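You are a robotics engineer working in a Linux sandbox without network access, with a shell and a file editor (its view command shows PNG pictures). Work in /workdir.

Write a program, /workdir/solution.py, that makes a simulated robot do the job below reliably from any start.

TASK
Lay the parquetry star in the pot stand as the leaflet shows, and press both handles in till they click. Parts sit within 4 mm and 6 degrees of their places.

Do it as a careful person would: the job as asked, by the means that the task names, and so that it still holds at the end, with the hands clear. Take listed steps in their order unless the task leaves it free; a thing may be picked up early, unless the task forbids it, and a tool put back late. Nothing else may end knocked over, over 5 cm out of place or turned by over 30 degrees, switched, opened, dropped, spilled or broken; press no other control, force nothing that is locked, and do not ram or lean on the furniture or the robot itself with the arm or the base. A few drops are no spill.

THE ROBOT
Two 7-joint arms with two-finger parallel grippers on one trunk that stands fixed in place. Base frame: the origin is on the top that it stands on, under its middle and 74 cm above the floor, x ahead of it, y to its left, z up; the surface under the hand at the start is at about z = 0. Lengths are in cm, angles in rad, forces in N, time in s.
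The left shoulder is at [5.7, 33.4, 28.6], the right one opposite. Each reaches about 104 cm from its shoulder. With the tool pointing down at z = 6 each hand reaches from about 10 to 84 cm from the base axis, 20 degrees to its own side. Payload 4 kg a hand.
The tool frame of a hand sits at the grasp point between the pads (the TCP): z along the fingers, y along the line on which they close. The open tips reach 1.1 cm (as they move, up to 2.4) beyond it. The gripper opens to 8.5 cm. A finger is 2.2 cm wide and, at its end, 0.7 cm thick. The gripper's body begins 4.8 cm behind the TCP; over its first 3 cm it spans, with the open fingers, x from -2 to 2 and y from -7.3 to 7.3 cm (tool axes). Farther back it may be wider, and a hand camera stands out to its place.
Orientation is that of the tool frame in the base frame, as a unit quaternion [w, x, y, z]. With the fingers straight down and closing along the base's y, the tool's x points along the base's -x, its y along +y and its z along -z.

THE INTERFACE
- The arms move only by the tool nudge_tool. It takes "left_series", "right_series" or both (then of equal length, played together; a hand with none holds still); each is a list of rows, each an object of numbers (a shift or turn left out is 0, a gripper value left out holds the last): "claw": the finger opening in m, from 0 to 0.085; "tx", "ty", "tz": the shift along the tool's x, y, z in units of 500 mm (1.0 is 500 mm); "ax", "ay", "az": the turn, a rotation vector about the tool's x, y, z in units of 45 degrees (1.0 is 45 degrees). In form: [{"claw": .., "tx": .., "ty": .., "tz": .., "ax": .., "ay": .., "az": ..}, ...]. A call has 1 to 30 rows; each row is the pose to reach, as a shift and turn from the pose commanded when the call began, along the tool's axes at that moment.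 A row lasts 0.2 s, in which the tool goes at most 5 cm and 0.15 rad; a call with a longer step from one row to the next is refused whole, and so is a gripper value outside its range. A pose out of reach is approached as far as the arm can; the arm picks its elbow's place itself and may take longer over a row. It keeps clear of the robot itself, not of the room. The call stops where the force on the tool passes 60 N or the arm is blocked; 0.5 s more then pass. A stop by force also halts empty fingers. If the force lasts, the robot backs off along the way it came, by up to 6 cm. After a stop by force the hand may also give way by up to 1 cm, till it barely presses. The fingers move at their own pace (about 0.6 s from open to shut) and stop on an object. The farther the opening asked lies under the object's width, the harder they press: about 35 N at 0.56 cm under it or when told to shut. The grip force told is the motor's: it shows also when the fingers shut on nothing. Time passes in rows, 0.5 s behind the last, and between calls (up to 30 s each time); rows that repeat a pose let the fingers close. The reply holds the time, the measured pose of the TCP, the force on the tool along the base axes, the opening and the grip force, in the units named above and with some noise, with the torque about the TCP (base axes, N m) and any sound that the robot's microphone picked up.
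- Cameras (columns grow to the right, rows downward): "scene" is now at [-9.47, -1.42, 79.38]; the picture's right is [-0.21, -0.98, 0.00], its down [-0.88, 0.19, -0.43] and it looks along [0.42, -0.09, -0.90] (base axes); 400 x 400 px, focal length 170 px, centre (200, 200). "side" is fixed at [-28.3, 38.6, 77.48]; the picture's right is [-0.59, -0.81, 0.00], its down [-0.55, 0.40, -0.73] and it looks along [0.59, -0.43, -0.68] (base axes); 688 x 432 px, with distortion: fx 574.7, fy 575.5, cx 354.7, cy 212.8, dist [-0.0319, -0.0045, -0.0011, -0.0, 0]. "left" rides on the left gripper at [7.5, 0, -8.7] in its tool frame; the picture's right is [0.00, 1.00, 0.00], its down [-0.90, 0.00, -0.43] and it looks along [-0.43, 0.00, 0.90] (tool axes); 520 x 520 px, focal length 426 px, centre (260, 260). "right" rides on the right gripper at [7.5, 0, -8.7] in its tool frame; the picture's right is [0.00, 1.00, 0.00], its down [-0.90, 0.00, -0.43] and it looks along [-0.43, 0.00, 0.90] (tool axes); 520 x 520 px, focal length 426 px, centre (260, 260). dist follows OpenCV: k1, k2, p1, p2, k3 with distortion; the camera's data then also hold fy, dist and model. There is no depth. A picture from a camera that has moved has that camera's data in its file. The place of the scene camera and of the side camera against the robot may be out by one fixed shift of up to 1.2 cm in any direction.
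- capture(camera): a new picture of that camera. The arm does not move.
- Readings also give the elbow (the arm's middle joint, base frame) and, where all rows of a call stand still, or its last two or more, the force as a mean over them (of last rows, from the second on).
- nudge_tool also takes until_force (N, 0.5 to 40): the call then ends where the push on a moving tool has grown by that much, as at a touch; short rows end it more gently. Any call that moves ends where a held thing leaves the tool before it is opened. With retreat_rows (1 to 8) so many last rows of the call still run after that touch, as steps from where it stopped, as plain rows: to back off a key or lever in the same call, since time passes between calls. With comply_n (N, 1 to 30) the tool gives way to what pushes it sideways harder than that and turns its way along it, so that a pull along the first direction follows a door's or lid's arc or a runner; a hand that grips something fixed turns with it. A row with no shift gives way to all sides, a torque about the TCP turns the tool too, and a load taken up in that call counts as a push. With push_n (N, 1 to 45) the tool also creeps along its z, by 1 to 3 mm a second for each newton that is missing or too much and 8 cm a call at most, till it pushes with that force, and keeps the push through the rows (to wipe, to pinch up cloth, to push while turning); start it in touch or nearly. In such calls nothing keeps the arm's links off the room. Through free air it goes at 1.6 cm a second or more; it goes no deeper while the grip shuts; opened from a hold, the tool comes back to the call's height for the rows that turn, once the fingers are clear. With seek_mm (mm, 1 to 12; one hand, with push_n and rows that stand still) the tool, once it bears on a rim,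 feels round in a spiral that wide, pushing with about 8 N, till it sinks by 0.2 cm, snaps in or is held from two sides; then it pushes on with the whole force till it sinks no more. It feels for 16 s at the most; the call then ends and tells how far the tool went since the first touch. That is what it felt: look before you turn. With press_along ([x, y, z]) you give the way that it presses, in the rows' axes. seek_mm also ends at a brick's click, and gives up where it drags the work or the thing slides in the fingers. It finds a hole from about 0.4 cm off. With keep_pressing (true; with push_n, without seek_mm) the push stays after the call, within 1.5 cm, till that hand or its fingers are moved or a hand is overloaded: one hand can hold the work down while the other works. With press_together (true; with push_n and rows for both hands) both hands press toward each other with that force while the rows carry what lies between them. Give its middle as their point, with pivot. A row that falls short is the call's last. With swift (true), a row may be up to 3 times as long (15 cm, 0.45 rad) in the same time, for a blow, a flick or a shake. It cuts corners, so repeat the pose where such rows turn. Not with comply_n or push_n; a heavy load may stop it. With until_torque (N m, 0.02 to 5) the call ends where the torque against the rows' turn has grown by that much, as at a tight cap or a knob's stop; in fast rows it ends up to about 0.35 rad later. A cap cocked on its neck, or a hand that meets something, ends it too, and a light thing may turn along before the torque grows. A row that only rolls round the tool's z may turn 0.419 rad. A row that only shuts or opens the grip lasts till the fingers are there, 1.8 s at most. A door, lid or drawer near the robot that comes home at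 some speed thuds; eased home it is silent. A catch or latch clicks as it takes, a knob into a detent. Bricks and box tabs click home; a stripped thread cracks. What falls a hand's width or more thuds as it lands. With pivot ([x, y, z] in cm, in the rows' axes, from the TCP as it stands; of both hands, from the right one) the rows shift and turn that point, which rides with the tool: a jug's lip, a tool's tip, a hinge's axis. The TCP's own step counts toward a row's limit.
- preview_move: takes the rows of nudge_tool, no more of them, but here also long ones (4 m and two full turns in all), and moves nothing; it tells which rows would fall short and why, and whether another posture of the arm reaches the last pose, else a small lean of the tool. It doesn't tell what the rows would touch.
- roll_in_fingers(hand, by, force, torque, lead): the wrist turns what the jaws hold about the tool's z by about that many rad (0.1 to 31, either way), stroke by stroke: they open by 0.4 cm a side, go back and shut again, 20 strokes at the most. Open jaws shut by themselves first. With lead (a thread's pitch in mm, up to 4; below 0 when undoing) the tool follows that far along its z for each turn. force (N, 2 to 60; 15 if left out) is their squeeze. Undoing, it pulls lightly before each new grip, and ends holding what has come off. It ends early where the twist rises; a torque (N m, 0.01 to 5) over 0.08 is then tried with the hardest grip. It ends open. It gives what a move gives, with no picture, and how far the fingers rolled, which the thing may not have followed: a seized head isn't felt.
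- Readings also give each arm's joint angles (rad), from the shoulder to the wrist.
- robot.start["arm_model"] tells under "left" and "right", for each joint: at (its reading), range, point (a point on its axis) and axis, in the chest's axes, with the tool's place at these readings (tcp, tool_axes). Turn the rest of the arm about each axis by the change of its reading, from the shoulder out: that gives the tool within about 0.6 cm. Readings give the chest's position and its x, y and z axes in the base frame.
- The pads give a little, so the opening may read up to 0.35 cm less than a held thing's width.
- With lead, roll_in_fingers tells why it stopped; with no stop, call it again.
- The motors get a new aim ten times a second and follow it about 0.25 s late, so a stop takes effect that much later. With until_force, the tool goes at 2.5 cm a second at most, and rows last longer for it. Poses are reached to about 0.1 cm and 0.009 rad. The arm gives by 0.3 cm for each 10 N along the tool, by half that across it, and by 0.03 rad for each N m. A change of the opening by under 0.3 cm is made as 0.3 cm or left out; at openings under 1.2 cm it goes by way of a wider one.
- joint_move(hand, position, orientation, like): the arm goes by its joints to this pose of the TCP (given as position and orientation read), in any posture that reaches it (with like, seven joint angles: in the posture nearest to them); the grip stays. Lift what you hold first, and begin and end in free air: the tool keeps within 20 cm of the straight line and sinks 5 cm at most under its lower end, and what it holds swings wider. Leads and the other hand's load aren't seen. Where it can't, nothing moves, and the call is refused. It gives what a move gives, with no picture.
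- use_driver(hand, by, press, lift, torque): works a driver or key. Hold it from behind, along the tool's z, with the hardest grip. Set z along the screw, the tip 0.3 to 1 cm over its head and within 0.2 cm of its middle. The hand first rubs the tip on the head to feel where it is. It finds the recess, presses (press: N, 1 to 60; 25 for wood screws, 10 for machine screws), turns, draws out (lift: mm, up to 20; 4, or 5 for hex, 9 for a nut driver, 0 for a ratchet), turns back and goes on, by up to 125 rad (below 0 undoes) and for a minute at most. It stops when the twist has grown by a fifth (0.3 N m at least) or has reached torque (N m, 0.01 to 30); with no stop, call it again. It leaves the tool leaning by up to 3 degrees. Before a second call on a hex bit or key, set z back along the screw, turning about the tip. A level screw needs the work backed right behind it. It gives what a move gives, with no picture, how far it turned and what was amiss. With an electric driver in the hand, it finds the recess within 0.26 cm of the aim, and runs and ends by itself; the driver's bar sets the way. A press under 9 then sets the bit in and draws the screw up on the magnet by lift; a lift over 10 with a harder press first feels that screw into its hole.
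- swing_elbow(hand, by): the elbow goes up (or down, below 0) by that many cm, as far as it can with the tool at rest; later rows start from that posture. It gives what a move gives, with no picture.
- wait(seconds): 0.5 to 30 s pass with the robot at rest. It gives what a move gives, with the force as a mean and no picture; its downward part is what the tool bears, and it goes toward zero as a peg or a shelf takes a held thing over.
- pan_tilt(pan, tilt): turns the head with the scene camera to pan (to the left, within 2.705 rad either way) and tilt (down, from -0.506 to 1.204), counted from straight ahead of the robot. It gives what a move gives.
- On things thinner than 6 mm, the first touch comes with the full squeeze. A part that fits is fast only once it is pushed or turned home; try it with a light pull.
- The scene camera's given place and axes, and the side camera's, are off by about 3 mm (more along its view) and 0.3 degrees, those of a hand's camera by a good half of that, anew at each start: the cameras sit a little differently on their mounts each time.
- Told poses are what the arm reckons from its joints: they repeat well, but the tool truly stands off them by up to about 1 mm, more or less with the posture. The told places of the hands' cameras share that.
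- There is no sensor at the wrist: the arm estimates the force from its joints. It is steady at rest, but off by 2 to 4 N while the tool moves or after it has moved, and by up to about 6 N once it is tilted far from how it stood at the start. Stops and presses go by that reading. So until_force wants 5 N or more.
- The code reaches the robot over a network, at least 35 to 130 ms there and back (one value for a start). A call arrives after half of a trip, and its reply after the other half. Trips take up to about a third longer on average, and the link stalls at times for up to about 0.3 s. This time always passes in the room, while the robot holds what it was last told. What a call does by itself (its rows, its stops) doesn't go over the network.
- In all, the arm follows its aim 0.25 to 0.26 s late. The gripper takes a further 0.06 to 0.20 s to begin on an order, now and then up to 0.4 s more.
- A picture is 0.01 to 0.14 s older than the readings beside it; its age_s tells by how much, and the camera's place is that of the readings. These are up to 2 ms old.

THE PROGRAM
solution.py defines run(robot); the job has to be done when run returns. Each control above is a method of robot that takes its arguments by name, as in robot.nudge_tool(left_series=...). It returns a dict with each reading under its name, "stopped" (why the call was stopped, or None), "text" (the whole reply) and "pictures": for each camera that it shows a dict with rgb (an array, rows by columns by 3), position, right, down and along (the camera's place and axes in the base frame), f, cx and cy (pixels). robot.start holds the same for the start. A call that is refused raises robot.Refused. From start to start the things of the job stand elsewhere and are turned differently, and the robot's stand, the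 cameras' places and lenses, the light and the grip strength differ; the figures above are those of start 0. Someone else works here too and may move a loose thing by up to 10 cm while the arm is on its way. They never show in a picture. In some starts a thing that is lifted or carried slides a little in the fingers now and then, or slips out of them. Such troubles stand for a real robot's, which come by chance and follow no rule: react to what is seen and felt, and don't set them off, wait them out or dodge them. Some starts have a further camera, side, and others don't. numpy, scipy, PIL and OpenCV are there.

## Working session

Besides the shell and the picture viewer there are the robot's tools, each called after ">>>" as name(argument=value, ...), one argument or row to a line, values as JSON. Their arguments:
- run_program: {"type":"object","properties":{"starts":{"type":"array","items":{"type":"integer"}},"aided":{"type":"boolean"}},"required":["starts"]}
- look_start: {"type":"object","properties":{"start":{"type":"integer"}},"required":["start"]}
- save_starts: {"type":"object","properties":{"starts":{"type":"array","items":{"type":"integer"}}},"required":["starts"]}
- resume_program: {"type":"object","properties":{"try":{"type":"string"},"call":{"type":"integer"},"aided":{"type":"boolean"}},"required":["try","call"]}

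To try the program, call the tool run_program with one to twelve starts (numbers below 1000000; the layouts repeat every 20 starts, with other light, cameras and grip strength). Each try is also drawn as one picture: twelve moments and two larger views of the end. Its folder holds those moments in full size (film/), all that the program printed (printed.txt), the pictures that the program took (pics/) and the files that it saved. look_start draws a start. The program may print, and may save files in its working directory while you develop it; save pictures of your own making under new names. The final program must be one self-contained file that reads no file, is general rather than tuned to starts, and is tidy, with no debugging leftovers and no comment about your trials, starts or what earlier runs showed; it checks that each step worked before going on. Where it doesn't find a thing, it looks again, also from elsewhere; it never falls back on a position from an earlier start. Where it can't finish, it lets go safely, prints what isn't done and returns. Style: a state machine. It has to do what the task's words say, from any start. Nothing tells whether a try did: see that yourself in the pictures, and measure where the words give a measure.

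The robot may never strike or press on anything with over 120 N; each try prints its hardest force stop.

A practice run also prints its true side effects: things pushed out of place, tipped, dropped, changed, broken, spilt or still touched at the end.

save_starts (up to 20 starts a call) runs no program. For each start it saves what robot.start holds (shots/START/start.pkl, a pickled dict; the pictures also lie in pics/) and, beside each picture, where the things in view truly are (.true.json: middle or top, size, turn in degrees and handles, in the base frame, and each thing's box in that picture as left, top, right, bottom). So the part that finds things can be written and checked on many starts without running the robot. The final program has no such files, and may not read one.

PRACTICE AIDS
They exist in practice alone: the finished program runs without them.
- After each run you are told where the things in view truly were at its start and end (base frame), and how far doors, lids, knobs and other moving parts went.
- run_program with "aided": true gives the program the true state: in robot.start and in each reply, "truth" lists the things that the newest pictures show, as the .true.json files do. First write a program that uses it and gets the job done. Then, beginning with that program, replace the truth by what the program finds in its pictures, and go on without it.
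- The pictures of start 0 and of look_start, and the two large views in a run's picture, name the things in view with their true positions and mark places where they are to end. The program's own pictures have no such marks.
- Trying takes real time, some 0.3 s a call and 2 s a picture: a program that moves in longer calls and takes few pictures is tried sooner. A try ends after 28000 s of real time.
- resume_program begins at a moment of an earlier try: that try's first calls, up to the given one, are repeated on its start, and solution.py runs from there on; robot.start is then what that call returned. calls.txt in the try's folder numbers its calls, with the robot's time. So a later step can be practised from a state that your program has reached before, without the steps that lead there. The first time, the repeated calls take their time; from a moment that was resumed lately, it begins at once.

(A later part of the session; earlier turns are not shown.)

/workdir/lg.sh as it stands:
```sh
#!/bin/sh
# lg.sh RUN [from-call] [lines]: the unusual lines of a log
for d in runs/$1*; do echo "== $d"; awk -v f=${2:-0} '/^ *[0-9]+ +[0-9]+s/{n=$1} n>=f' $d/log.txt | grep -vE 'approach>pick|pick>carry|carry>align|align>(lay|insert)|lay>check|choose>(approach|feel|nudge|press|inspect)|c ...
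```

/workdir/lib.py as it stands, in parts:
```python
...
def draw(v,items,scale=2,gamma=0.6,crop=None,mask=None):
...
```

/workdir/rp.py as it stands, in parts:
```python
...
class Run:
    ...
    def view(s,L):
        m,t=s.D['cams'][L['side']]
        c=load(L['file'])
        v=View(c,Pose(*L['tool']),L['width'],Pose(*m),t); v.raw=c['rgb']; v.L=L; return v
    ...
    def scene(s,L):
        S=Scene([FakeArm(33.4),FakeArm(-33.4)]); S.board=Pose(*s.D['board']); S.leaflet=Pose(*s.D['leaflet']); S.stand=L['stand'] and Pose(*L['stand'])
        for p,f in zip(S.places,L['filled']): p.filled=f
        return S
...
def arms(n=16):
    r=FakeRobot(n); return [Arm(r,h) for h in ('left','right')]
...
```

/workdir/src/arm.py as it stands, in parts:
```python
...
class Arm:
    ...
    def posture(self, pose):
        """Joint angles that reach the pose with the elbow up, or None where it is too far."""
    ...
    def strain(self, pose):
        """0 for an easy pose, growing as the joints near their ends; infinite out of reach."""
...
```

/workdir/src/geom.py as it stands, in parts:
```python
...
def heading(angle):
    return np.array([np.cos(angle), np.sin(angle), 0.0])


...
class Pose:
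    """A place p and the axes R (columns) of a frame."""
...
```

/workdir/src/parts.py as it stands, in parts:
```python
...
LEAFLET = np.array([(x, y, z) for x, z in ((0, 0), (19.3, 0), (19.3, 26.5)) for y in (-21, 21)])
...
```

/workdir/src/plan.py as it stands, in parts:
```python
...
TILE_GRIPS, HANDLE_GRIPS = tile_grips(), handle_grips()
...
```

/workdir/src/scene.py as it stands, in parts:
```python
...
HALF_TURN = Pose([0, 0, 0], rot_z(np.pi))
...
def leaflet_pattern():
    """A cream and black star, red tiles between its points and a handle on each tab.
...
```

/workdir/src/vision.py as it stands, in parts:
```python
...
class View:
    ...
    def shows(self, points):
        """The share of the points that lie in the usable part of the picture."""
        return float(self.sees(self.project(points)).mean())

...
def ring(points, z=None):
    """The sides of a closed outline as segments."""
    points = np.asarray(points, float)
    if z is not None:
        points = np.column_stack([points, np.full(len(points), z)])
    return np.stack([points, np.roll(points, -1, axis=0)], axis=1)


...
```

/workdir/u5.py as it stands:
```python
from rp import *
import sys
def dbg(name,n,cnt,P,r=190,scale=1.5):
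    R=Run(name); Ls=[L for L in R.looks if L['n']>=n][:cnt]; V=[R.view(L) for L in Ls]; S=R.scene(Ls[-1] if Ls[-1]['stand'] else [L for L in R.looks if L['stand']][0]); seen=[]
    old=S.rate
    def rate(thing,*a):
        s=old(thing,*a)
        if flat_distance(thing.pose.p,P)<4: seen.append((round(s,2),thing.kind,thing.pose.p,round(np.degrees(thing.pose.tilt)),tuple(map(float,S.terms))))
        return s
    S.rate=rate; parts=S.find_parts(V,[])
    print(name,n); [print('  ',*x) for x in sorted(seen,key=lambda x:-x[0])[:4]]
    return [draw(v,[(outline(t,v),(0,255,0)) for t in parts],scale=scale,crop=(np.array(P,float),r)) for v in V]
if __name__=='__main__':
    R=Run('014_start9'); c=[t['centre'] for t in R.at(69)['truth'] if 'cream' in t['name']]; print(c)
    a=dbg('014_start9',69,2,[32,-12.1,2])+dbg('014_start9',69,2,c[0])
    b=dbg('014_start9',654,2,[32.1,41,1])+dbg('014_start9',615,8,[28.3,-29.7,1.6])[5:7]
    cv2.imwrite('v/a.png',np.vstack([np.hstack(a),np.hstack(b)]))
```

>>> run_program(
  starts=[215,216,217,218,219,220,231],
  aided=true,
)

```text
start 215: the program ran to its end; ended at 940 s after 711 calls; force stops 0; side effects: none; picture: runs/019_start215/film.png
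truly, at the start (base frame, cm): cream diamond middle [32.0, 14.3, 1.6], turned 24.0 degrees; black diamond middle [23.2, 6.5, 1.6], turned -14.0 degrees; cream diamond middle [23.2, -33.7, 1.6], turned -14.0 degrees; black diamond middle [32.0, -27.1, 1.6], turned 24.0 degrees; cream diamond middle [40.8, 6.5, 1.6], turned -8.0 degrees; black diamond middle [43.7, -36.9, 1.6], turned 97.0 degrees; red diamond middle [32.0, 7.1, 1.6], turned 24.0 degrees; red diamond middle [23.2, 13.7, 1.6], turned -14.0 degrees; red diamond middle [43.5, 23.8, 1.6], turned 41.0 degrees; red diamond middle [23.2, -26.5, 1.6], turned -14.0 degrees; red diamond middle [40.8, -26.5, 1.6], turned -8.0 degrees; red diamond middle [32.0, -34.3, 1.6], turned 24.0 degrees; bar handle middle [34.2, 25.2, 1.3], turned 90.0 degrees; bar handle middle [40.0, -45.5, 1.1], turned -122.0 degrees; parquetry leaflet middle [59.9, -9.4, 13.3], turned -85.0 degrees; pot stand middle [32.0, -10.0, 1.8], turned -90.0 degrees
truly, at the end (base frame, cm): cream diamond middle [28.9, -8.1, 2.6], turned -30.0 degrees; black diamond middle [35.2, -11.7, 2.6], turned -30.0 degrees; cream diamond middle [32.1, -13.6, 2.6], turned -90.0 degrees; black diamond middle [32.0, -6.4, 2.6], turned 90.0 degrees; cream diamond middle [35.2, -8.2, 2.6], turned 30.0 degrees; black diamond middle [29.0, -11.7, 2.6], turned -150.0 degrees; red diamond middle [35.1, -4.6, 2.6], turned -30.0 degrees; red diamond middle [28.8, -4.5, 2.6], turned 30.0 degrees; red diamond middle [35.2, -15.4, 2.6], turned 30.0 degrees; red diamond middle [25.8, -10.2, 2.6], turned -90.0 degrees; red diamond middle [38.3, -10.0, 2.6], turned 91.0 degrees; red diamond middle [28.9, -15.5, 2.6], turned -30.0 degrees; bar handle middle [32.0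, -0.2, 3.8], turned -90.0 degrees; bar handle middle [32.0, -19.8, 3.8], turned 90.0 degrees
The star is laid and both handles have clicked.
940s sim 910s real {'retract': 1, 'survey': 1, 'approach': 19, 'pick': 19, 'lay': 12, 'feel': 12, 'lost': 3, 'search': 4, 'inspect': 3, 'insert': 2, 'press': 2, 'put_aside': 1}

start 216: the program ran to its end; ended at 824 s after 617 calls; force stops 0; side effects: none; picture: runs/019_start216/film.png
truly, at the start (base frame, cm): cream diamond middle [32.0, 24.3, 1.6], turned 24.0 degrees; black diamond middle [23.2, 16.5, 1.6], turned -14.0 degrees; cream diamond middle [23.2, -23.7, 1.6], turned -14.0 degrees; black diamond middle [32.0, -17.1, 1.6], turned 24.0 degrees; cream diamond middle [40.8, 16.5, 1.6], turned -8.0 degrees; black diamond middle [44.6, -25.5, 1.6], turned 157.0 degrees; red diamond middle [32.0, 17.1, 1.6], turned 24.0 degrees; red diamond middle [20.2, 24.8, 1.6], turned -64.0 degrees; red diamond middle [32.6, 38.5, 0.7], turned -17.0 degrees; red diamond middle [17.9, -3.6, 1.4], turned -101.0 degrees; red diamond middle [40.8, -16.5, 1.6], turned -8.0 degrees; red diamond middle [32.0, -24.3, 1.6], turned 24.0 degrees; bar handle middle [40.9, 32.5, 1.5], turned -68.0 degrees; bar handle middle [37.9, -44.1, 0.6], turned -95.0 degrees; parquetry leaflet middle [61.2, -4.9, 13.3], turned -88.0 degrees; pot stand middle [32.0, 0.0, 1.8], turned -90.0 degrees
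truly, at the end (base frame, cm): cream diamond middle [28.9, 1.9, 2.6], turned -30.0 degrees; black diamond middle [28.9, -1.7, 2.6], turned 30.0 degrees; cream diamond middle [32.0, -3.6, 2.6], turned -90.0 degrees; black diamond middle [35.1, -1.8, 2.6], turned -30.0 degrees; cream diamond middle [35.0, 1.8, 2.6], turned 30.0 degrees; black diamond middle [32.0, 3.7, 2.6], turned -90.0 degrees; red diamond middle [35.1, 5.5, 2.6], turned -30.0 degrees; red diamond middle [35.1, -5.4, 2.6], turned 30.0 degrees; red diamond middle [38.3, 0.0, 2.6], turned -91.0 degrees; red diamond middle [25.7, 0.0, 2.6], turned -90.0 degrees; red diamond middle [28.8, 5.5, 2.6], turned 30.0 degrees; red diamond middle [28.9, -5.4, 2.6], turned -30.0 degrees; bar handle middle [32.0, -9.8, 3.8], turned 90.0 degrees; bar handle middle [32.0, 9.8, 3.8], turned -90.0 degrees
The star is laid and both handles have clicked.
824s sim 801s real {'retract': 1, 'survey': 1, 'approach': 16, 'pick': 15, 'lay': 12, 'feel': 12, 'put_aside': 1, 'inspect': 2, 'insert': 2, 'press': 2, 'refuse': 1}

start 217: the program ran to its end; ended at 843 s after 622 calls; force stops 0; side effects: none; picture: runs/019_start217/film.png
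truly, at the start (base frame, cm): cream diamond middle [35.2, 38.2, 0.7], turned -178.0 degrees; black diamond middle [22.7, 25.7, 1.6], turned 32.0 degrees; cream diamond middle [23.2, -23.7, 1.6], turned -14.0 degrees; black diamond middle [32.0, -17.1, 1.6], turned 24.0 degrees; cream diamond middle [40.8, 16.5, 1.6], turned -8.0 degrees; black diamond middle [43.0, -24.0, 1.6], turned -92.0 degrees; red diamond middle [32.0, 17.1, 1.6], turned 24.0 degrees; red diamond middle [17.9, 3.7, 1.4], turned -79.0 degrees; red diamond middle [42.5, 24.7, 1.6], turned 156.0 degrees; red diamond middle [23.2, -16.5, 1.6], turned -14.0 degrees; red diamond middle [40.8, -16.5, 1.6], turned -8.0 degrees; red diamond middle [32.0, -24.3, 1.6], turned 24.0 degrees; bar handle middle [32.0, 31.2, 3.5], turned -90.0 degrees; bar handle middle [31.5, -36.3, 0.9], turned -89.0 degrees; parquetry leaflet middle [60.6, -0.2, 13.3], turned -89.0 degrees; pot stand middle [32.0, 0.0, 1.8], turned -90.0 degrees
truly, at the end (base frame, cm): cream diamond middle [32.0, -3.7, 2.6], turned 90.0 degrees; black diamond middle [28.9, -1.7, 2.6], turned 30.0 degrees; cream diamond middle [29.0, 1.9, 2.6], turned -30.0 degrees; black diamond middle [35.0, -1.9, 2.6], turned -30.0 degrees; cream diamond middle [35.2, 1.8, 2.6], turned 30.0 degrees; black diamond middle [32.2, 3.6, 2.6], turned -90.0 degrees; red diamond middle [35.2, 5.5, 2.6], turned -30.0 degrees; red diamond middle [25.9, 0.1, 2.6], turned -90.0 degrees; red diamond middle [28.8, -5.5, 2.6], turned 150.0 degrees; red diamond middle [35.1, -5.5, 2.6], turned 30.0 degrees; red diamond middle [28.9, 5.5, 2.6], turned 30.0 degrees; red diamond middle [38.2, -0.2, 2.6], turned 90.0 degrees; bar handle middle [32.0, 9.8, 3.8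], turned -90.0 degrees; bar handle middle [32.0, -9.8, 3.8], turned 90.0 degrees
The star is laid and both handles have clicked.
842s sim 822s real {'retract': 1, 'survey': 1, 'approach': 15, 'pick': 15, 'lay': 12, 'feel': 12, 'put_aside': 1, 'inspect': 2, 'insert': 2, 'press': 2}

start 218: the program ran to its end; ended at 953 s after 682 calls; force stops 0; side effects: none; picture: runs/019_start218/film.png
truly, at the start (base frame, cm): cream diamond middle [27.1, 27.6, 1.2], turned 97.0 degrees; black diamond middle [15.9, 5.8, 1.6], turned -153.0 degrees; cream diamond middle [18.2, -33.7, 1.6], turned -14.0 degrees; black diamond middle [27.0, -27.1, 1.6], turned 24.0 degrees; cream diamond middle [35.8, 6.5, 1.6], turned -8.0 degrees; black diamond middle [35.8, -33.7, 1.6], turned -8.0 degrees; red diamond middle [27.0, 7.1, 1.6], turned 24.0 degrees; red diamond middle [18.2, 13.7, 1.6], turned -14.0 degrees; red diamond middle [38.7, 21.1, 1.6], turned -63.0 degrees; red diamond middle [18.2, -26.5, 1.6], turned -14.0 degrees; red diamond middle [35.8, -26.5, 1.6], turned -8.0 degrees; red diamond middle [27.0, -34.3, 1.6], turned 24.0 degrees; bar handle middle [32.6, 24.0, 1.5], turned -150.0 degrees; bar handle middle [34.3, -41.7, 1.5], turned 54.0 degrees; parquetry leaflet middle [54.0, -9.3, 13.3], turned -96.0 degrees; pot stand middle [27.0, -10.0, 1.8], turned -90.0 degrees
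truly, at the end (base frame, cm): cream diamond middle [24.0, -8.1, 2.6], turned -30.0 degrees; black diamond middle [30.3, -11.7, 2.6], turned 150.0 degrees; cream diamond middle [27.2, -13.6, 2.6], turned -90.0 degrees; black diamond middle [24.2, -11.7, 2.6], turned 30.0 degrees; cream diamond middle [30.3, -8.1, 2.6], turned 30.0 degrees; black diamond middle [27.2, -6.3, 2.6], turned 90.0 degrees; red diamond middle [30.2, -4.5, 2.6], turned -30.0 degrees; red diamond middle [30.3, -15.4, 2.6], turned 30.0 degrees; red diamond middle [24.0, -4.5, 2.6], turned -150.0 degrees; red diamond middle [20.9, -9.9, 2.6], turned -87.0 degrees; red diamond middle [24.1, -15.3, 2.6], turned -31.0 degrees; red diamond middle [33.4, -10.0, 2.6], turned -90.0 degrees; bar handle middle [27.0, -0.2, 3.8], turned 90.0 degrees; bar handle middle [27.1, -19.8, 3.8], turned -89.0 degrees
Not done: a black tile does not lie true
953s sim 930s real {'retract': 1, 'survey': 1, 'approach': 15, 'pick': 14, 'lay': 12, 'feel': 12, 'inspect': 3, 'correct': 4, 'nudge': 4, 'insert': 2, 'press': 2}

start 219: the program ran to its end; ended at 1187 s after 858 calls; force stops 0; side effects: none; picture: runs/019_start219/film.png
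truly, at the start (base frame, cm): cream diamond middle [32.0, 24.3, 1.6], turned 24.0 degrees; black diamond middle [23.2, 16.5, 1.6], turned -14.0 degrees; cream diamond middle [23.2, -23.7, 1.6], turned -14.0 degrees; black diamond middle [32.0, -17.1, 1.6], turned 24.0 degrees; cream diamond middle [40.8, 16.5, 1.6], turned -8.0 degrees; black diamond middle [45.3, -26.4, 1.6], turned 70.0 degrees; red diamond middle [32.0, 17.1, 1.6], turned 24.0 degrees; red diamond middle [23.8, 26.9, 1.6], turned 69.0 degrees; red diamond middle [49.6, 22.7, 0.7], turned 168.0 degrees; red diamond middle [23.2, -16.5, 1.6], turned -14.0 degrees; red diamond middle [40.8, -16.5, 1.6], turned -8.0 degrees; red diamond middle [36.2, -24.6, 1.6], turned -11.0 degrees; bar handle middle [39.3, 37.7, 1.1], turned 145.0 degrees; bar handle middle [47.0, -40.7, 0.6], turned -176.0 degrees; parquetry leaflet middle [61.5, -2.8, 13.3], turned -90.0 degrees; pot stand middle [32.0, 0.0, 1.8], turned -90.0 degrees
truly, at the end (base frame, cm): cream diamond middle [28.9, 1.9, 2.6], turned -30.0 degrees; black diamond middle [32.0, 3.6, 2.6], turned -90.0 degrees; cream diamond middle [32.1, -3.5, 2.6], turned -90.0 degrees; black diamond middle [35.2, -1.7, 2.6], turned -30.0 degrees; cream diamond middle [35.1, 1.9, 2.6], turned 30.0 degrees; black diamond middle [28.9, -1.8, 2.6], turned 30.0 degrees; red diamond middle [35.0, 5.5, 2.6], turned -30.0 degrees; red diamond middle [25.8, 0.0, 2.6], turned 90.0 degrees; red diamond middle [29.0, -5.4, 2.6], turned 151.0 degrees; red diamond middle [35.2, -5.4, 2.6], turned -150.0 degrees; red diamond middle [28.9, 5.5, 2.6], turned 30.0 degrees; red diamond middle [38.4, 0.0, 2.6], turned 90.0 degrees; bar handle middle [32.0, 9.8, 3.8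], turned -90.0 degrees; bar handle middle [53.1, -18.8, 1.9], turned 176.0 degrees
Not done: 1 handle not in place
1187s sim 1061s real {'retract': 1, 'survey': 8, 'approach': 18, 'pick': 16, 'lay': 12, 'feel': 12, 'lost': 3, 'search': 3, 'inspect': 4, 'refuse': 2, 'insert': 1, 'press': 1}

start 220: the program ran to its end; ended at 838 s after 628 calls; force stops 0; side effects: none; picture: runs/019_start220/film.png
truly, at the start (base frame, cm): cream diamond middle [32.0, 19.3, 1.6], turned 24.0 degrees; black diamond middle [26.6, 11.5, 1.6], turned -18.0 degrees; cream diamond middle [23.2, -28.7, 1.6], turned -14.0 degrees; black diamond middle [32.0, -22.1, 1.6], turned 24.0 degrees; cream diamond middle [40.8, 11.5, 1.6], turned -8.0 degrees; black diamond middle [42.0, -31.0, 1.6], turned -164.0 degrees; red diamond middle [43.5, 28.6, 1.6], turned -171.0 degrees; red diamond middle [23.2, 21.4, 1.6], turned -170.0 degrees; red diamond middle [40.8, 18.7, 1.6], turned -8.0 degrees; red diamond middle [23.2, -21.5, 1.6], turned -14.0 degrees; red diamond middle [44.5, -22.9, 1.6], turned -121.0 degrees; red diamond middle [32.0, -29.3, 1.6], turned 24.0 degrees; bar handle middle [32.1, 31.8, 1.2], turned 111.0 degrees; bar handle middle [29.3, -47.8, 0.6], turned -20.0 degrees; pot stand middle [32.0, -5.0, 1.8], turned -90.0 degrees; parquetry project board middle [32.0, -5.0, 1.2], turned -90.0 degrees
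truly, at the end (base frame, cm): cream diamond middle [28.9, -3.2, 2.6], turned -30.0 degrees; black diamond middle [28.9, -6.8, 2.6], turned 30.0 degrees; cream diamond middle [32.0, -8.5, 2.6], turned -90.0 degrees; black diamond middle [35.2, -6.6, 2.6], turned -30.0 degrees; cream diamond middle [35.2, -3.1, 2.6], turned 30.0 degrees; black diamond middle [32.0, -1.4, 2.6], turned -90.0 degrees; red diamond middle [35.3, -10.3, 2.6], turned -149.0 degrees; red diamond middle [28.9, 0.4, 2.6], turned -150.0 degrees; red diamond middle [35.0, 0.5, 2.6], turned -30.0 degrees; red diamond middle [25.7, -5.1, 2.6], turned -90.0 degrees; red diamond middle [38.3, -4.9, 2.6], turned -90.0 degrees; red diamond middle [28.9, -10.4, 2.6], turned -30.0 degrees; bar handle middle [32.0, 4.8, 3.8], turned 90.0 degrees; bar handle middle [32.0, -14.8, 3.8], turned 90.0 degrees
The star is laid and both handles have clicked.
838s sim 835s real {'retract': 1, 'survey': 1, 'approach': 16, 'pick': 15, 'lay': 13, 'feel': 12, 'refuse': 1, 'withdraw': 1, 'inspect': 2, 'insert': 2, 'press': 2, 'put_aside': 1}

start 231: the program ran to its end; ended at 1078 s after 766 calls; force stops 0; side effects: none; picture: runs/019_start231/film.png
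truly, at the start (base frame, cm): cream diamond middle [32.0, 19.3, 1.6], turned 24.0 degrees; black diamond middle [23.2, 11.5, 1.6], turned -14.0 degrees; cream diamond middle [23.2, -28.7, 1.6], turned -14.0 degrees; black diamond middle [32.0, -22.1, 1.6], turned 24.0 degrees; cream diamond middle [41.6, 12.5, 1.6], turned 99.0 degrees; black diamond middle [40.8, -28.7, 1.6], turned -8.0 degrees; red diamond middle [32.0, 12.1, 1.6], turned 24.0 degrees; red diamond middle [18.9, 20.0, 1.6], turned 40.0 degrees; red diamond middle [44.3, 23.7, 1.6], turned -51.0 degrees; red diamond middle [23.2, -21.5, 1.6], turned -14.0 degrees; red diamond middle [40.8, -21.5, 1.6], turned -8.0 degrees; red diamond middle [32.0, -29.3, 1.6], turned 24.0 degrees; bar handle middle [35.0, 30.5, 1.3], turned 79.0 degrees; bar handle middle [39.3, -35.9, 1.5], turned -171.0 degrees; parquetry leaflet middle [59.7, -4.8, 13.3], turned -96.0 degrees; pot stand middle [32.0, -5.0, 1.8], turned -90.0 degrees
truly, at the end (base frame, cm): cream diamond middle [35.2, -3.1, 2.6], turned 30.0 degrees; black diamond middle [28.8, -6.8, 2.6], turned 30.0 degrees; cream diamond middle [29.1, -3.2, 2.6], turned -30.0 degrees; black diamond middle [35.1, -6.7, 2.6], turned -30.0 degrees; cream diamond middle [31.9, -8.5, 2.6], turned 90.0 degrees; black diamond middle [32.1, -1.3, 2.6], turned 90.0 degrees; red diamond middle [35.2, 0.5, 2.6], turned -30.0 degrees; red diamond middle [25.8, -4.8, 2.6], turned 90.0 degrees; red diamond middle [38.3, -5.1, 2.6], turned -90.0 degrees; red diamond middle [35.2, -10.3, 2.6], turned 29.0 degrees; red diamond middle [28.9, 0.5, 2.6], turned 30.0 degrees; red diamond middle [28.8, -10.4, 2.6], turned -30.0 degrees; bar handle middle [32.0, -14.8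, 3.8], turned 90.0 degrees; bar handle middle [32.0, 4.8, 3.8], turned -90.0 degrees
The star is laid and both handles have clicked.
1078s sim 1028s real {'retract': 1, 'survey': 1, 'approach': 19, 'pick': 18, 'lay': 12, 'feel': 12, 'lost': 2, 'search': 2, 'inspect': 3, 'refuse': 1, 'put_aside': 3, 'insert': 2, 'press': 2}
```

```bash
cd /workdir && ./lg.sh 019_start218 0 45; ./lg.sh 019_start219 0 60
```

```text
== runs/019_start218
   0     2s retract>survey  
   2    53s survey>choose cream:3 black:3 red:6 handle:2 
  73   133s approach>choose err [-0.    0.03  0.01] yaw -0.6 tilt 7.0/9 
    [110] short left [-0.07  0.28 -0.57] 0.004 q [ 1.03  0.73 -0.18  1.58  0.16  0.86  0.83]
    [153] short right [-0.14 -0.07 -0.43] 0.003 q [ 1.1   0.39  0.21  2.27 -0.19  0.5  -0.72]
 509   694s inspect>choose DDDDDtDDDDDD..[] m 0.95 off [ 0.1  -0.07  0.3 ] yaw -0.1
 519   694s choose>correct  
 519   694s correct>nudge  
 519   710s nudge>check  
 533   717s choose>correct  
 533   717s correct>nudge  
 533   728s nudge>check  
 545   735s choose>correct  
 545   735s correct>nudge  
 545   746s nudge>check  
 557   752s choose>correct  
 557   752s correct>nudge  
 557   763s nudge>check  
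 569   783s inspect>choose DDDDDtDDDDDD..[] m 0.97 off [ 0.09 -0.04  0.39] yaw -0.7
    [582] short left [ 0.02 -0.28  0.22] 0.006 q [-0.46 -0.12  0.71  1.9   0.08  1.33  0.62]
 603   838s insert>choose  hold [ 0.11 -0.04  0.05] [ 0.17 -1.62  0.13] stand [ 27.06 -10.03   2.5 ] 0.1 
 610   859s press>choose  
    [617] nudge_tool row 11 (right hand): touch
    [619] short right [0.01 0.09 0.39] 0.004 q [ 0.58  0.6  -0.59  1.99  0.52  0.7   0.07]
    [620] short right [0.04 0.16 0.56] 0.006 q [ 0.58  0.6  -0.59  1.99  0.52  0.7   0.07]
    [621] short right [0.01 0.2  0.75] 0.009 q [ 0.58  0.6  -0.59  1.99  0.52  0.69  0.07]
    [622] short right [0.   0.24 0.94] 0.009 q [ 0.58  0.6  -0.59  1.99  0.52  0.69  0.07]
    [623] nudge_tool stopped=None heard=snap F=[0.8, -0.9, 1.4] [-1.9, -2.6, 26.6]
    [623] short right [-0.03  0.08  1.06] 0.007 q [ 0.59  0.6  -0.59  2.    0.52  0.69  0.07]
    [624] short right [-0.01 -0.09 -0.99] 0.003 q [ 0.54  0.55 -0.64  1.96  0.46  0.78  0.12]
 643   900s insert>choose  hold [ 0.04 -0.02 -0.04] [-0.27 -0.73  0.45] stand [27.05 -9.95  2.53] 0.2 
 654   925s press>choose  
    [662] nudge_tool row 10 (right hand): touch
    [664] short right [0.1  0.02 0.38] 0.002 q [-0.1   0.46 -0.83  2.41  0.7   0.52  0.27]
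    [665] short right [0.08 0.05 0.56] 0.004 q [-0.09  0.45 -0.83  2.41  0.7   0.52  0.26]
    [666] nudge_tool stopped=None heard=snap F=[0.6, -0.7, 1.4] [-3.2, -1.6, 25.9]
    [666] short right [-0.02  0.    0.69] 0.008 q [-0.08  0.45 -0.82  2.42  0.71  0.52  0.25]
    [667] short right [ 0.03 -0.05 -0.71] 0.003 q [-0.25  0.37 -0.99  2.37  0.53  0.64  0.42]
 667   943s inspect>choose DDDDDtDDDDDDDD[] m 0.98 off [0.11 0.04 0.24] yaw -1.0
 679   943s choose>finish  
== runs/019_start219
   0     4s retract>survey  
   2    55s survey>choose cream:3 black:3 red:6 handle:2 
 160   224s carry>lost  
    [162] nudge_tool row 7 (left hand): the held thing left the tool
 162   225s lost>search  
 163   239s search>inspect black [ 32.97 -13.87   2.18] err [-0.03 -0.17 -0.07] yaw 0.1 tilt 0.0/0 
 173   254s inspect>choose DDD...........[] m 0.72 off [-0.   -0.2  -0.28] yaw -0.8
 203   294s carry>lost  
    [205] nudge_tool row 11 (right hand): the held thing left the tool
 205   295s lost>search  
 206   311s search>inspect black [33.89 -0.51  4.54] err [-0.01 -0.01 -0.01] yaw 0.0 tilt 0.0/0 
 217   326s inspect>choose DDD...........[('black', array([33.92, -0.58,  4.58]))] m 0.73 off [-0.16 -0.14 -0.11] yaw -1.5
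 481   641s approach>refuse err [ 0.02  0.04 -0.05] yaw 0.5 tilt 0.0/0 
    [487] short left [-0.3  -0.14  0.19] 0.008 q [ 0.83  0.33 -0.47  1.9   0.17  0.95 -0.4 ]
 487   641s refuse>choose  
 554   737s inspect>choose DDDDDDDDDDDD..[] m 0.91 off [ 0.06 -0.1   0.07] yaw -0.9
 564   746s approach>refuse err [ 0.24 -0.14 -0.06] yaw -80.6 tilt 88.4/89 
    [566] short left [-0.34  0.07 -0.03] 0.007 q [-0.27 -0.09  0.44  1.9   0.03  1.32  0.82]
 566   746s refuse>choose  
    [576] joint_move None dq 0.02
 584   794s carry>lost  
    [587] joint_move REFUSED it found no way there; nothing moved
    [590] joint_move REFUSED it found no way there; nothing moved
    [593] joint_move stopped (right hand): the held thing left the tool
    [596] joint_move None dq 0.01
 598   794s lost>search  
 599   811s search>inspect  
 610   826s inspect>choose DDDDDDDDDDDD..[] m 0.94 off [ 0.12 -0.06  0.13] yaw -0.3
    [637] joint_move None dq 0.01
 640   874s insert>choose  hold [-0.01 -0.07  0.04] [0.39 0.59 0.49] stand [31.92 -0.01  2.59] -0.1 
 648   898s press>choose  
    [652] joint_move None dq 0.02
    [657] nudge_tool row 11 (right hand): touch
    [659] short right [0.02 0.14 0.39] 0.004 q [ 1.01  0.7  -0.02  1.62  0.02  0.83  0.53]
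    [660] short right [0.04 0.18 0.58] 0.004 q [ 1.01  0.7  -0.02  1.62  0.02  0.83  0.53]
    [661] short right [0.05 0.19 0.77] 0.007 q [ 1.01  0.7  -0.02  1.62  0.02  0.82  0.53]
    [662] short right [0.05 0.24 0.93] 0.007 q [ 1.01  0.7  -0.02  1.62  0.02  0.82  0.53]
    [663] short right [0.04 0.26 1.13] 0.006 q [ 1.01  0.7  -0.02  1.62  0.02  0.82  0.53]
    [664] nudge_tool stopped=None heard=snap F=[-1.2, 0.0, 2.2] [-3.0, -4.8, 26.6]
    [664] short right [0.01 0.06 1.26] 0.004 q [ 1.01  0.7  -0.02  1.62  0.02  0.82  0.53]
    [665] short right [ 0.01 -0.09 -1.25] 0.004 q [ 1.01  0.65 -0.03  1.59  0.02  0.9   0.53]
 665   898s choose>survey  
 665   942s survey>choose cream:0 black:0 red:0 handle:0 
    [668] short right [-0.3   0.03 -0.18] 0.006 q [-0.07 -0.18  1.03  1.91  0.16  1.34  0.53]
 698   942s choose>survey  
 698   990s survey>choose cream:0 black:0 red:0 handle:0 
 730   990s choose>survey  
 730  1036s survey>choose cream:0 black:0 red:0 handle:0 
 762  1036s choose>survey  
 762  1082s survey>choose cream:0 black:0 red:0 handle:0 
 793  1082s choose>survey  
 793  1128s survey>choose cream:0 black:0 red:0 handle:0 
 823  1128s choose>survey  
 823  1175s survey>choose cream:0 black:0 red:0 handle:0 
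 856  1175s choose>survey  
 856  1175s survey>finish cream:0 black:0 red:0 handle:0 
```

View /workdir/runs/019_start219/film.png

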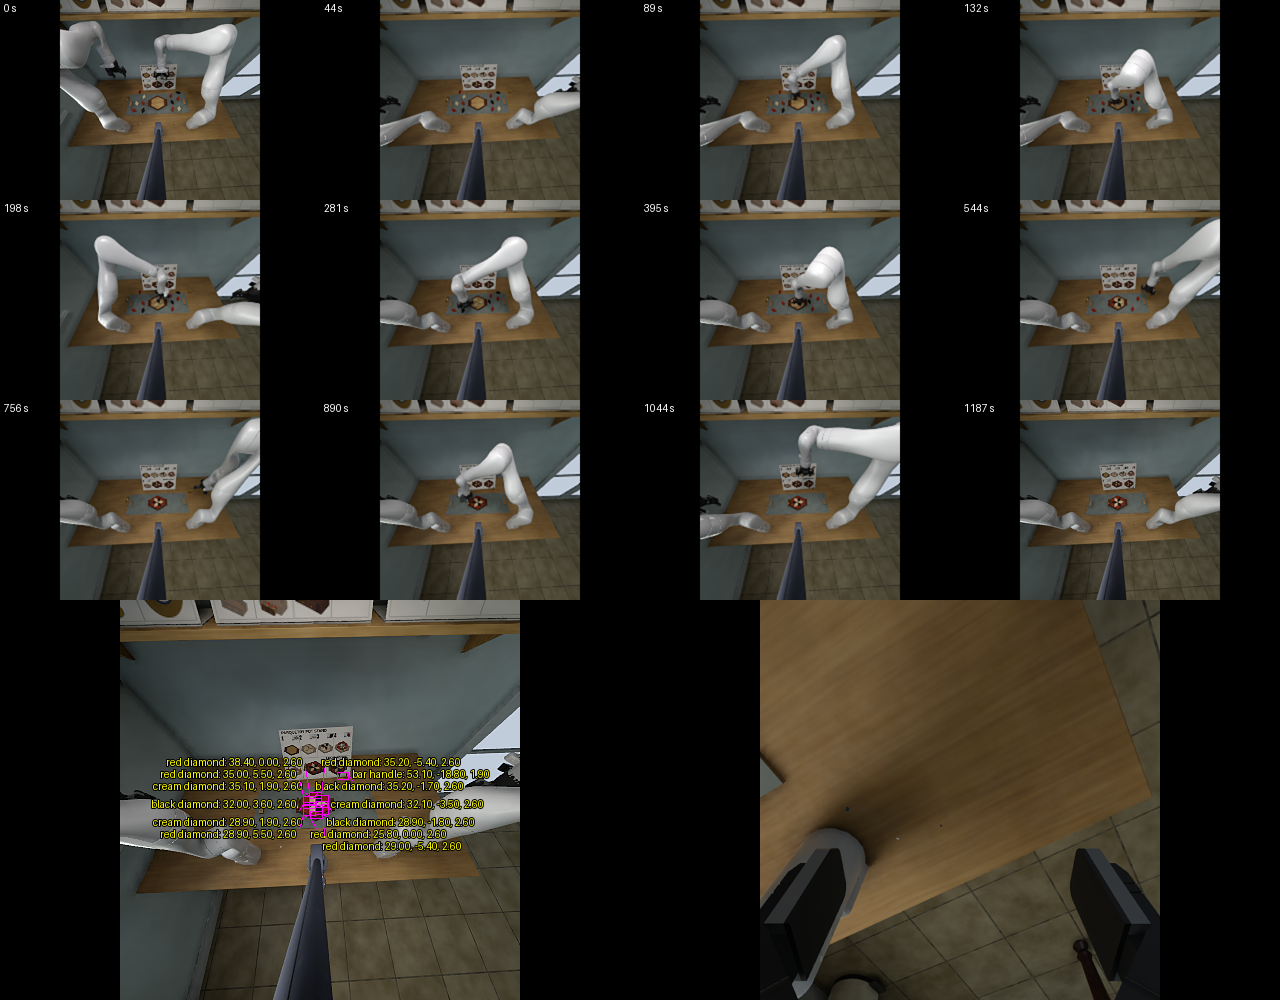

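```bash
cd /workdir && cat > t17.py <<'EOF'
from u5 import *
R=Run('019_start219'); P=np.array([53.1,-18.8,1.9])
Ls=[L for L in R.looks if L['n']>=665][:8]
print([(t['centre'],t['tilt'],t['yaw']) for L in Ls for t in L['truth'] if 'handle' in t['name']][-2:], R.D['leaflet'][0])
V=[R.view(L) for L in Ls]; S=R.scene(Ls[-1])
V2=sorted(V,key=lambda v:-v.shows(P+3*np.array([heading(a) for a in range(6)])))[:3]
lf=ring(LEAFLET[[0,1,3,2]])
cv2.imwrite('v/a.png',np.hstack([draw(v,[(S.leaflet(lf),(0,255,0))],scale=3,crop=(P,220)) for v in V2]))
EOF
python t17.py; sed -n '/^ 564/,/^ 610/p' runs/019_start219/log.txt | cut -c1-200
```

```text
[([32.0, 9.8, 3.8], 0, -90.0), ([53.1, -18.8, 1.9], 142, 176.0)] [52.07 -3.01  0.  ]
 564   737s choose>approach handle [38.82 36.02  1.09] right w7.0/8.3 cost 1.6 -> 13 q3 0.84  cpu 0.0
 564   746s approach>refuse err [ 0.24 -0.14 -0.06] yaw -80.6 tilt 88.4/89  cpu 0.1
    [566] short left [-0.34  0.07 -0.03] 0.007 q [-0.27 -0.09  0.44  1.9   0.03  1.32  0.82]
 566   746s refuse>choose   cpu 0.0
 566   746s choose>approach handle [ 45.24 -40.74   0.62] right w7.0/8.3 cost 2.7 -> 12 q3 0.84  cpu 0.0
 566   762s approach>pick err [-0.09 -0.01  0.05] yaw -0.4 tilt 90.0/91  cpu 1.0
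    [576] joint_move None dq 0.02
 579   768s pick>carry  width 7.00/7.0 cpu 0.0
 584   794s carry>lost   cpu 0.2
    [587] joint_move REFUSED it found no way there; nothing moved
    [590] joint_move REFUSED it found no way there; nothing moved
    [593] joint_move stopped (right hand): the held thing left the tool; the commanded pose is now the measured one dq 2.87
    [596] joint_move None dq 0.01
 598   794s lost>search   cpu 0.0
 599   811s search>inspect   cpu 1.8
 610   826s inspect>choose DDDDDDDDDDDD..[] m 0.94 off [ 0.12 -0.06  0.13] yaw -0.3 cpu 1.6
```

View /workdir/v/a.png

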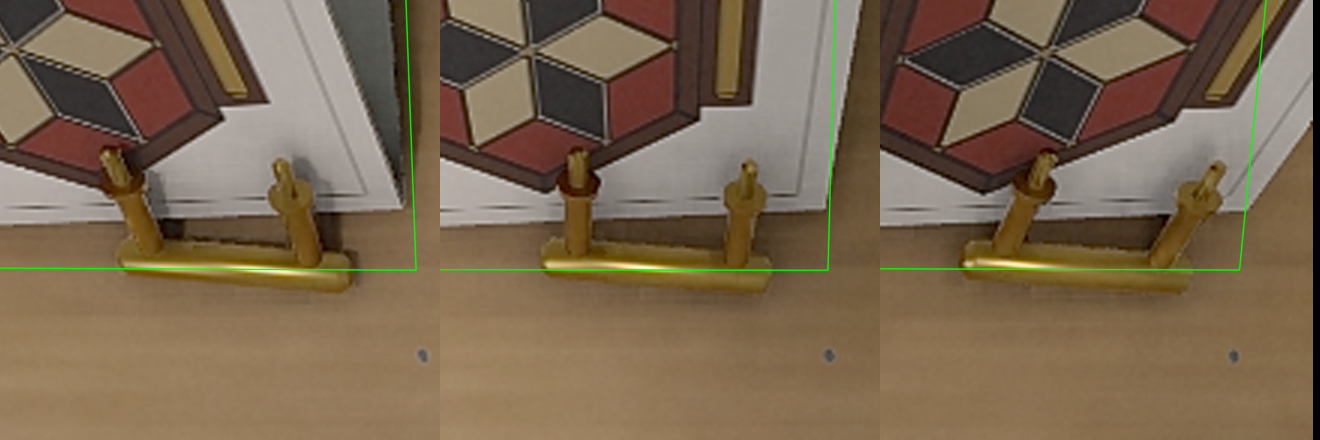

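```bash
cd /workdir && for d in runs/016* runs/018* runs/019*; do echo -n "$d: "; awk '/^ *[0-9]+ +[0-9]+s/{st=$3} /joint_move/{split(st,a,">"); if (a[1]=="carry"||a[1]=="put_aside"||a[1]=="regain_stand") printf "%s%s ", a[1], ($3=="REFUSED"?"R":"") }' $d/log.txt; echo; done; cat > t17.py <<'EOF'
from u5 import *
R=Run('019_start219')
for L in R.looks:
    for t in L['truth']:
        if 'leaflet' in t['name'] and L['state'] in ('survey','search') and (L['n']<20 or 590<L['n']<690): print(L['n'],t['centre'],t['yaw'],t['tilt'])
EOF
python t17.py
```

```text
runs/016_start201: 
runs/016_start202: 
runs/016_start203: 
runs/016_start206: carryR carry 
runs/016_start209: carryR carryR carry 
runs/016_start214: carryR carryR carryR carryR 
runs/018_start204: 
runs/018_start205: 
runs/018_start207: carry 
runs/018_start208: carryR carryR carryR 
runs/018_start210: carry 
runs/018_start211: 
runs/018_start212: carryR carryR carryR carryR carryR 
runs/018_start213: 
runs/019_start215: 
runs/019_start216: carry 
runs/019_start217: carry 
runs/019_start218: 
runs/019_start219: carryR carryR carry carry carry 
runs/019_start220: 
runs/019_start231: carryR carryR carry 
```

```bash
cd /workdir && cat t13.py; cat > t17.py <<'EOF'
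from rp import *
A=arms()
for sp in ((32,0),(32,-10),(27,-10)):
  st=Pose([*sp,2.6])
  for pl in leaflet_pattern()[12:]:
    for a in A:
      out=[]
      for gi,g in enumerate([g for g in HANDLE_GRIPS if g.fits]):
        for h,pose in enumerate((pl.pose,pl.pose@HALF_TURN)):
          tool=st@pose@g.tool; s=a.strain(tool); q=a.posture(tool)
          if s<np.inf and tool.R[2,0]>0: out.append(f'g{gi}{"+" if tool.R[1,2]>0 else "-"} s{s:.1f} q[{q[4]:.1f} {q[5]:.1f} {q[6]:.1f}]')
          elif s<np.inf: out.append(f'(camlow g{gi}{"+" if tool.R[1,2]>0 else "-"} {q[5]:.1f})')
      print(sp,pl.pose.p[1],a.side,' '.join(out))
EOF
python t17.py
```

```text
from t7 import *
class R:
    def __init__(s,k): s.start=pickle.load(open(f'shots/{k}/start.pkl','rb'))
def hpose(c,yaw,tilt):
    R=rot_z(rad(yaw))@rot_y(rad(tilt)); return Pose(np.array(c)+R[:,2]*1.7,R)
for s in range(20):
    T=alltruth(s); r=R(s); arms=[Arm(r,h) for h in('left','right')]; S=Scene(arms); t0=time.time()
    st=[t for t in T if 'stand' in t['name']][0]['centre']; S.stand=Pose([*st[:2],2.6]); S.board=Pose([*st[:2],.9])
    L=[t for t in T if 'leaf' in t['name']]; S.leaflet=Pose([*L[0]['centre'][:2],0],rot_z(rad(L[0]['yaw']+90)))@Pose([-9.65,0,0]) if L else Pose([st[0]+19,st[1],0])
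    for t in T:
        if 'diamond' in t['name']: S.loose.append(Thing(t['name'].split()[0],Pose(np.array(t['centre'])+[0,0,.65 if t['tilt']==0 else 1.0],rot_z(rad(t['yaw'])))))
        if 'handle' in t['name']: S.loose.append(Thing('handle',hpose(t['centre'],t['yaw'],t['tilt'])))
    P=Planner(S,arms); out=[]; mx=0
    for k in range(25):
        if not S.open_places(): break
        t1=time.time(); t=P.next_task(); mx=max(mx,time.time()-t1)
        if t is None: g=[list(P.grasps(x,S.room(x))) for x in S.loose if x.kind==S.open_places()[0].kind][0]; out.append(f'NONE {len(g)} {len(list(P.spots([30,0],S.room())))} {[p.pose.p[1] for p in S.open_places()]} {st}'+str([(x.kind,x.pose.p) for x in S.loose if x.kind==S.open_places()[0].kind])); break
        if t.place: t.place.filled=True; S.loose.remove(t.thing)
        else: t.thing.pose=t.goal
        if t.cost>1.2 or not t.place or t.thing.is_handle: out.append(f"{t.thing.kind[0]}{t.arm.side[0].upper()}{t.cost:.1f}{'' if t.place else '*'}")
    print(s,len(T),' '.join(out),round(mx,1))
(32, 0) -9.81 left g0- s0.0 q[1.0 -0.9 0.0] g1- s0.0 q[1.0 -1.2 0.2] g2- s0.0 q[1.1 -1.4 0.3] g3- s0.0 q[1.0 -0.9 0.0] g4- s0.0 q[1.0 -1.2 0.2] g5- s0.0 q[1.1 -1.4 0.3]
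(32, 0) -9.81 right g0+ s1.3 q[-1.6 0.9 -2.9] g0- s0.8 q[0.4 1.5 -2.9] g1+ s1.0 q[-1.5 1.0 -2.8] g1- s0.8 q[0.4 1.7 -2.9] g2+ s0.7 q[-1.4 1.1 -2.7] g2- s1.0 q[0.4 1.8 -2.9] g3- s0.8 q[0.4 1.5 -2.9] g3+ s1.3 q[-1.6 0.9 -2.9] g4- s0.8 q[0.4 1.7 -2.9] g4+ s1.0 q[-1.5 1.0 -2.8] g5- s1.0 q[0.4 1.8 -2.9] g5+ s0.7 q[-1.4 1.1 -2.7]
(32, 0) 9.81 left g0+ s0.8 q[0.4 1.5 -2.9] g0- s1.3 q[-1.6 0.9 -2.9] g1+ s0.8 q[0.4 1.7 -2.9] g1- s1.0 q[-1.5 1.0 -2.8] g2+ s1.0 q[0.4 1.8 -2.9] g2- s0.7 q[-1.4 1.1 -2.7] g3- s1.3 q[-1.6 0.9 -2.9] g3+ s0.8 q[0.4 1.5 -2.9] g4- s1.0 q[-1.5 1.0 -2.8] g4+ s0.8 q[0.4 1.7 -2.9] g5- s0.7 q[-1.4 1.1 -2.7] g5+ s1.0 q[0.4 1.8 -2.9]
(32, 0) 9.81 right g0+ s0.0 q[1.0 -0.9 0.0] g1+ s0.0 q[1.0 -1.2 0.2] g2+ s0.0 q[1.1 -1.4 0.3] g3+ s0.0 q[1.0 -0.9 0.0] g4+ s0.0 q[1.0 -1.2 0.2] g5+ s0.0 q[1.1 -1.4 0.3]
(32, -10) -9.81 left g0- s0.0 q[0.9 -0.8 -0.2] g1- s0.0 q[0.8 -1.0 -0.0] g2- s0.0 q[0.8 -1.3 0.1] g3- s0.0 q[0.9 -0.8 -0.2] g4- s0.0 q[0.8 -1.0 -0.0] g5- s0.0 q[0.8 -1.3 0.1]
(32, -10) -9.81 right g0- s0.9 q[0.5 1.3 -2.9] g1- s0.9 q[0.5 1.4 -2.9] g2+ s0.9 q[-1.1 1.1 -2.9] g2- s0.9 q[0.5 1.6 -2.9] g3- s0.9 q[0.5 1.3 -2.9] g4- s0.9 q[0.5 1.4 -2.9] g5- s0.9 q[0.5 1.6 -2.9] g5+ s0.9 q[-1.1 1.1 -2.9]
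(32, -10) 9.81 left g0+ s0.9 q[0.3 1.8 -2.8] g1- s1.1 q[-1.9 1.1 -2.8] g2- s0.8 q[-1.8 1.3 -2.7] g3+ s0.9 q[0.3 1.8 -2.8] g4- s1.1 q[-1.9 1.1 -2.8] g5- s0.8 q[-1.8 1.3 -2.7]
(32, -10) 9.81 right g0+ s1.3 q[-1.9 1.0 -3.0] g0- s0.9 q[0.3 1.8 -2.8] g1+ s1.1 q[-1.9 1.1 -2.8] g2+ s0.8 q[-1.8 1.3 -2.7] g3- s0.9 q[0.3 1.8 -2.8] g3+ s1.3 q[-1.9 1.0 -3.0] g4+ s1.1 q[-1.9 1.1 -2.8] g5+ s0.8 q[-1.8 1.3 -2.7]
(27, -10) -9.81 left g0- s0.0 q[0.7 -0.8 -0.1] g1- s0.0 q[0.7 -1.1 0.1] g2- s0.0 q[0.7 -1.4 0.2] g3- s0.0 q[0.7 -0.8 -0.1] g4- s0.0 q[0.7 -1.1 0.1] g5- s0.0 q[0.7 -1.4 0.2]
(27, -10) -9.81 right g1+ s1.1 q[-1.1 0.9 -2.8] g2+ s0.8 q[-1.0 1.0 -2.8] g4+ s1.1 q[-1.1 0.9 -2.8] g5+ s0.8 q[-1.0 1.0 -2.8]
(27, -10) 9.81 left g0+ s0.9 q[0.3 1.7 -2.9] g1+ s1.4 q[0.3 1.9 -2.9] g3+ s0.9 q[0.3 1.7 -2.9] g4+ s1.4 q[0.3 1.9 -2.9]
(27, -10) 9.81 right g0- s0.9 q[0.3 1.7 -2.9] g1- s1.3 q[0.3 1.9 -2.9] g3- s0.9 q[0.3 1.7 -2.9] g4- s1.3 q[0.3 1.9 -2.9]
```

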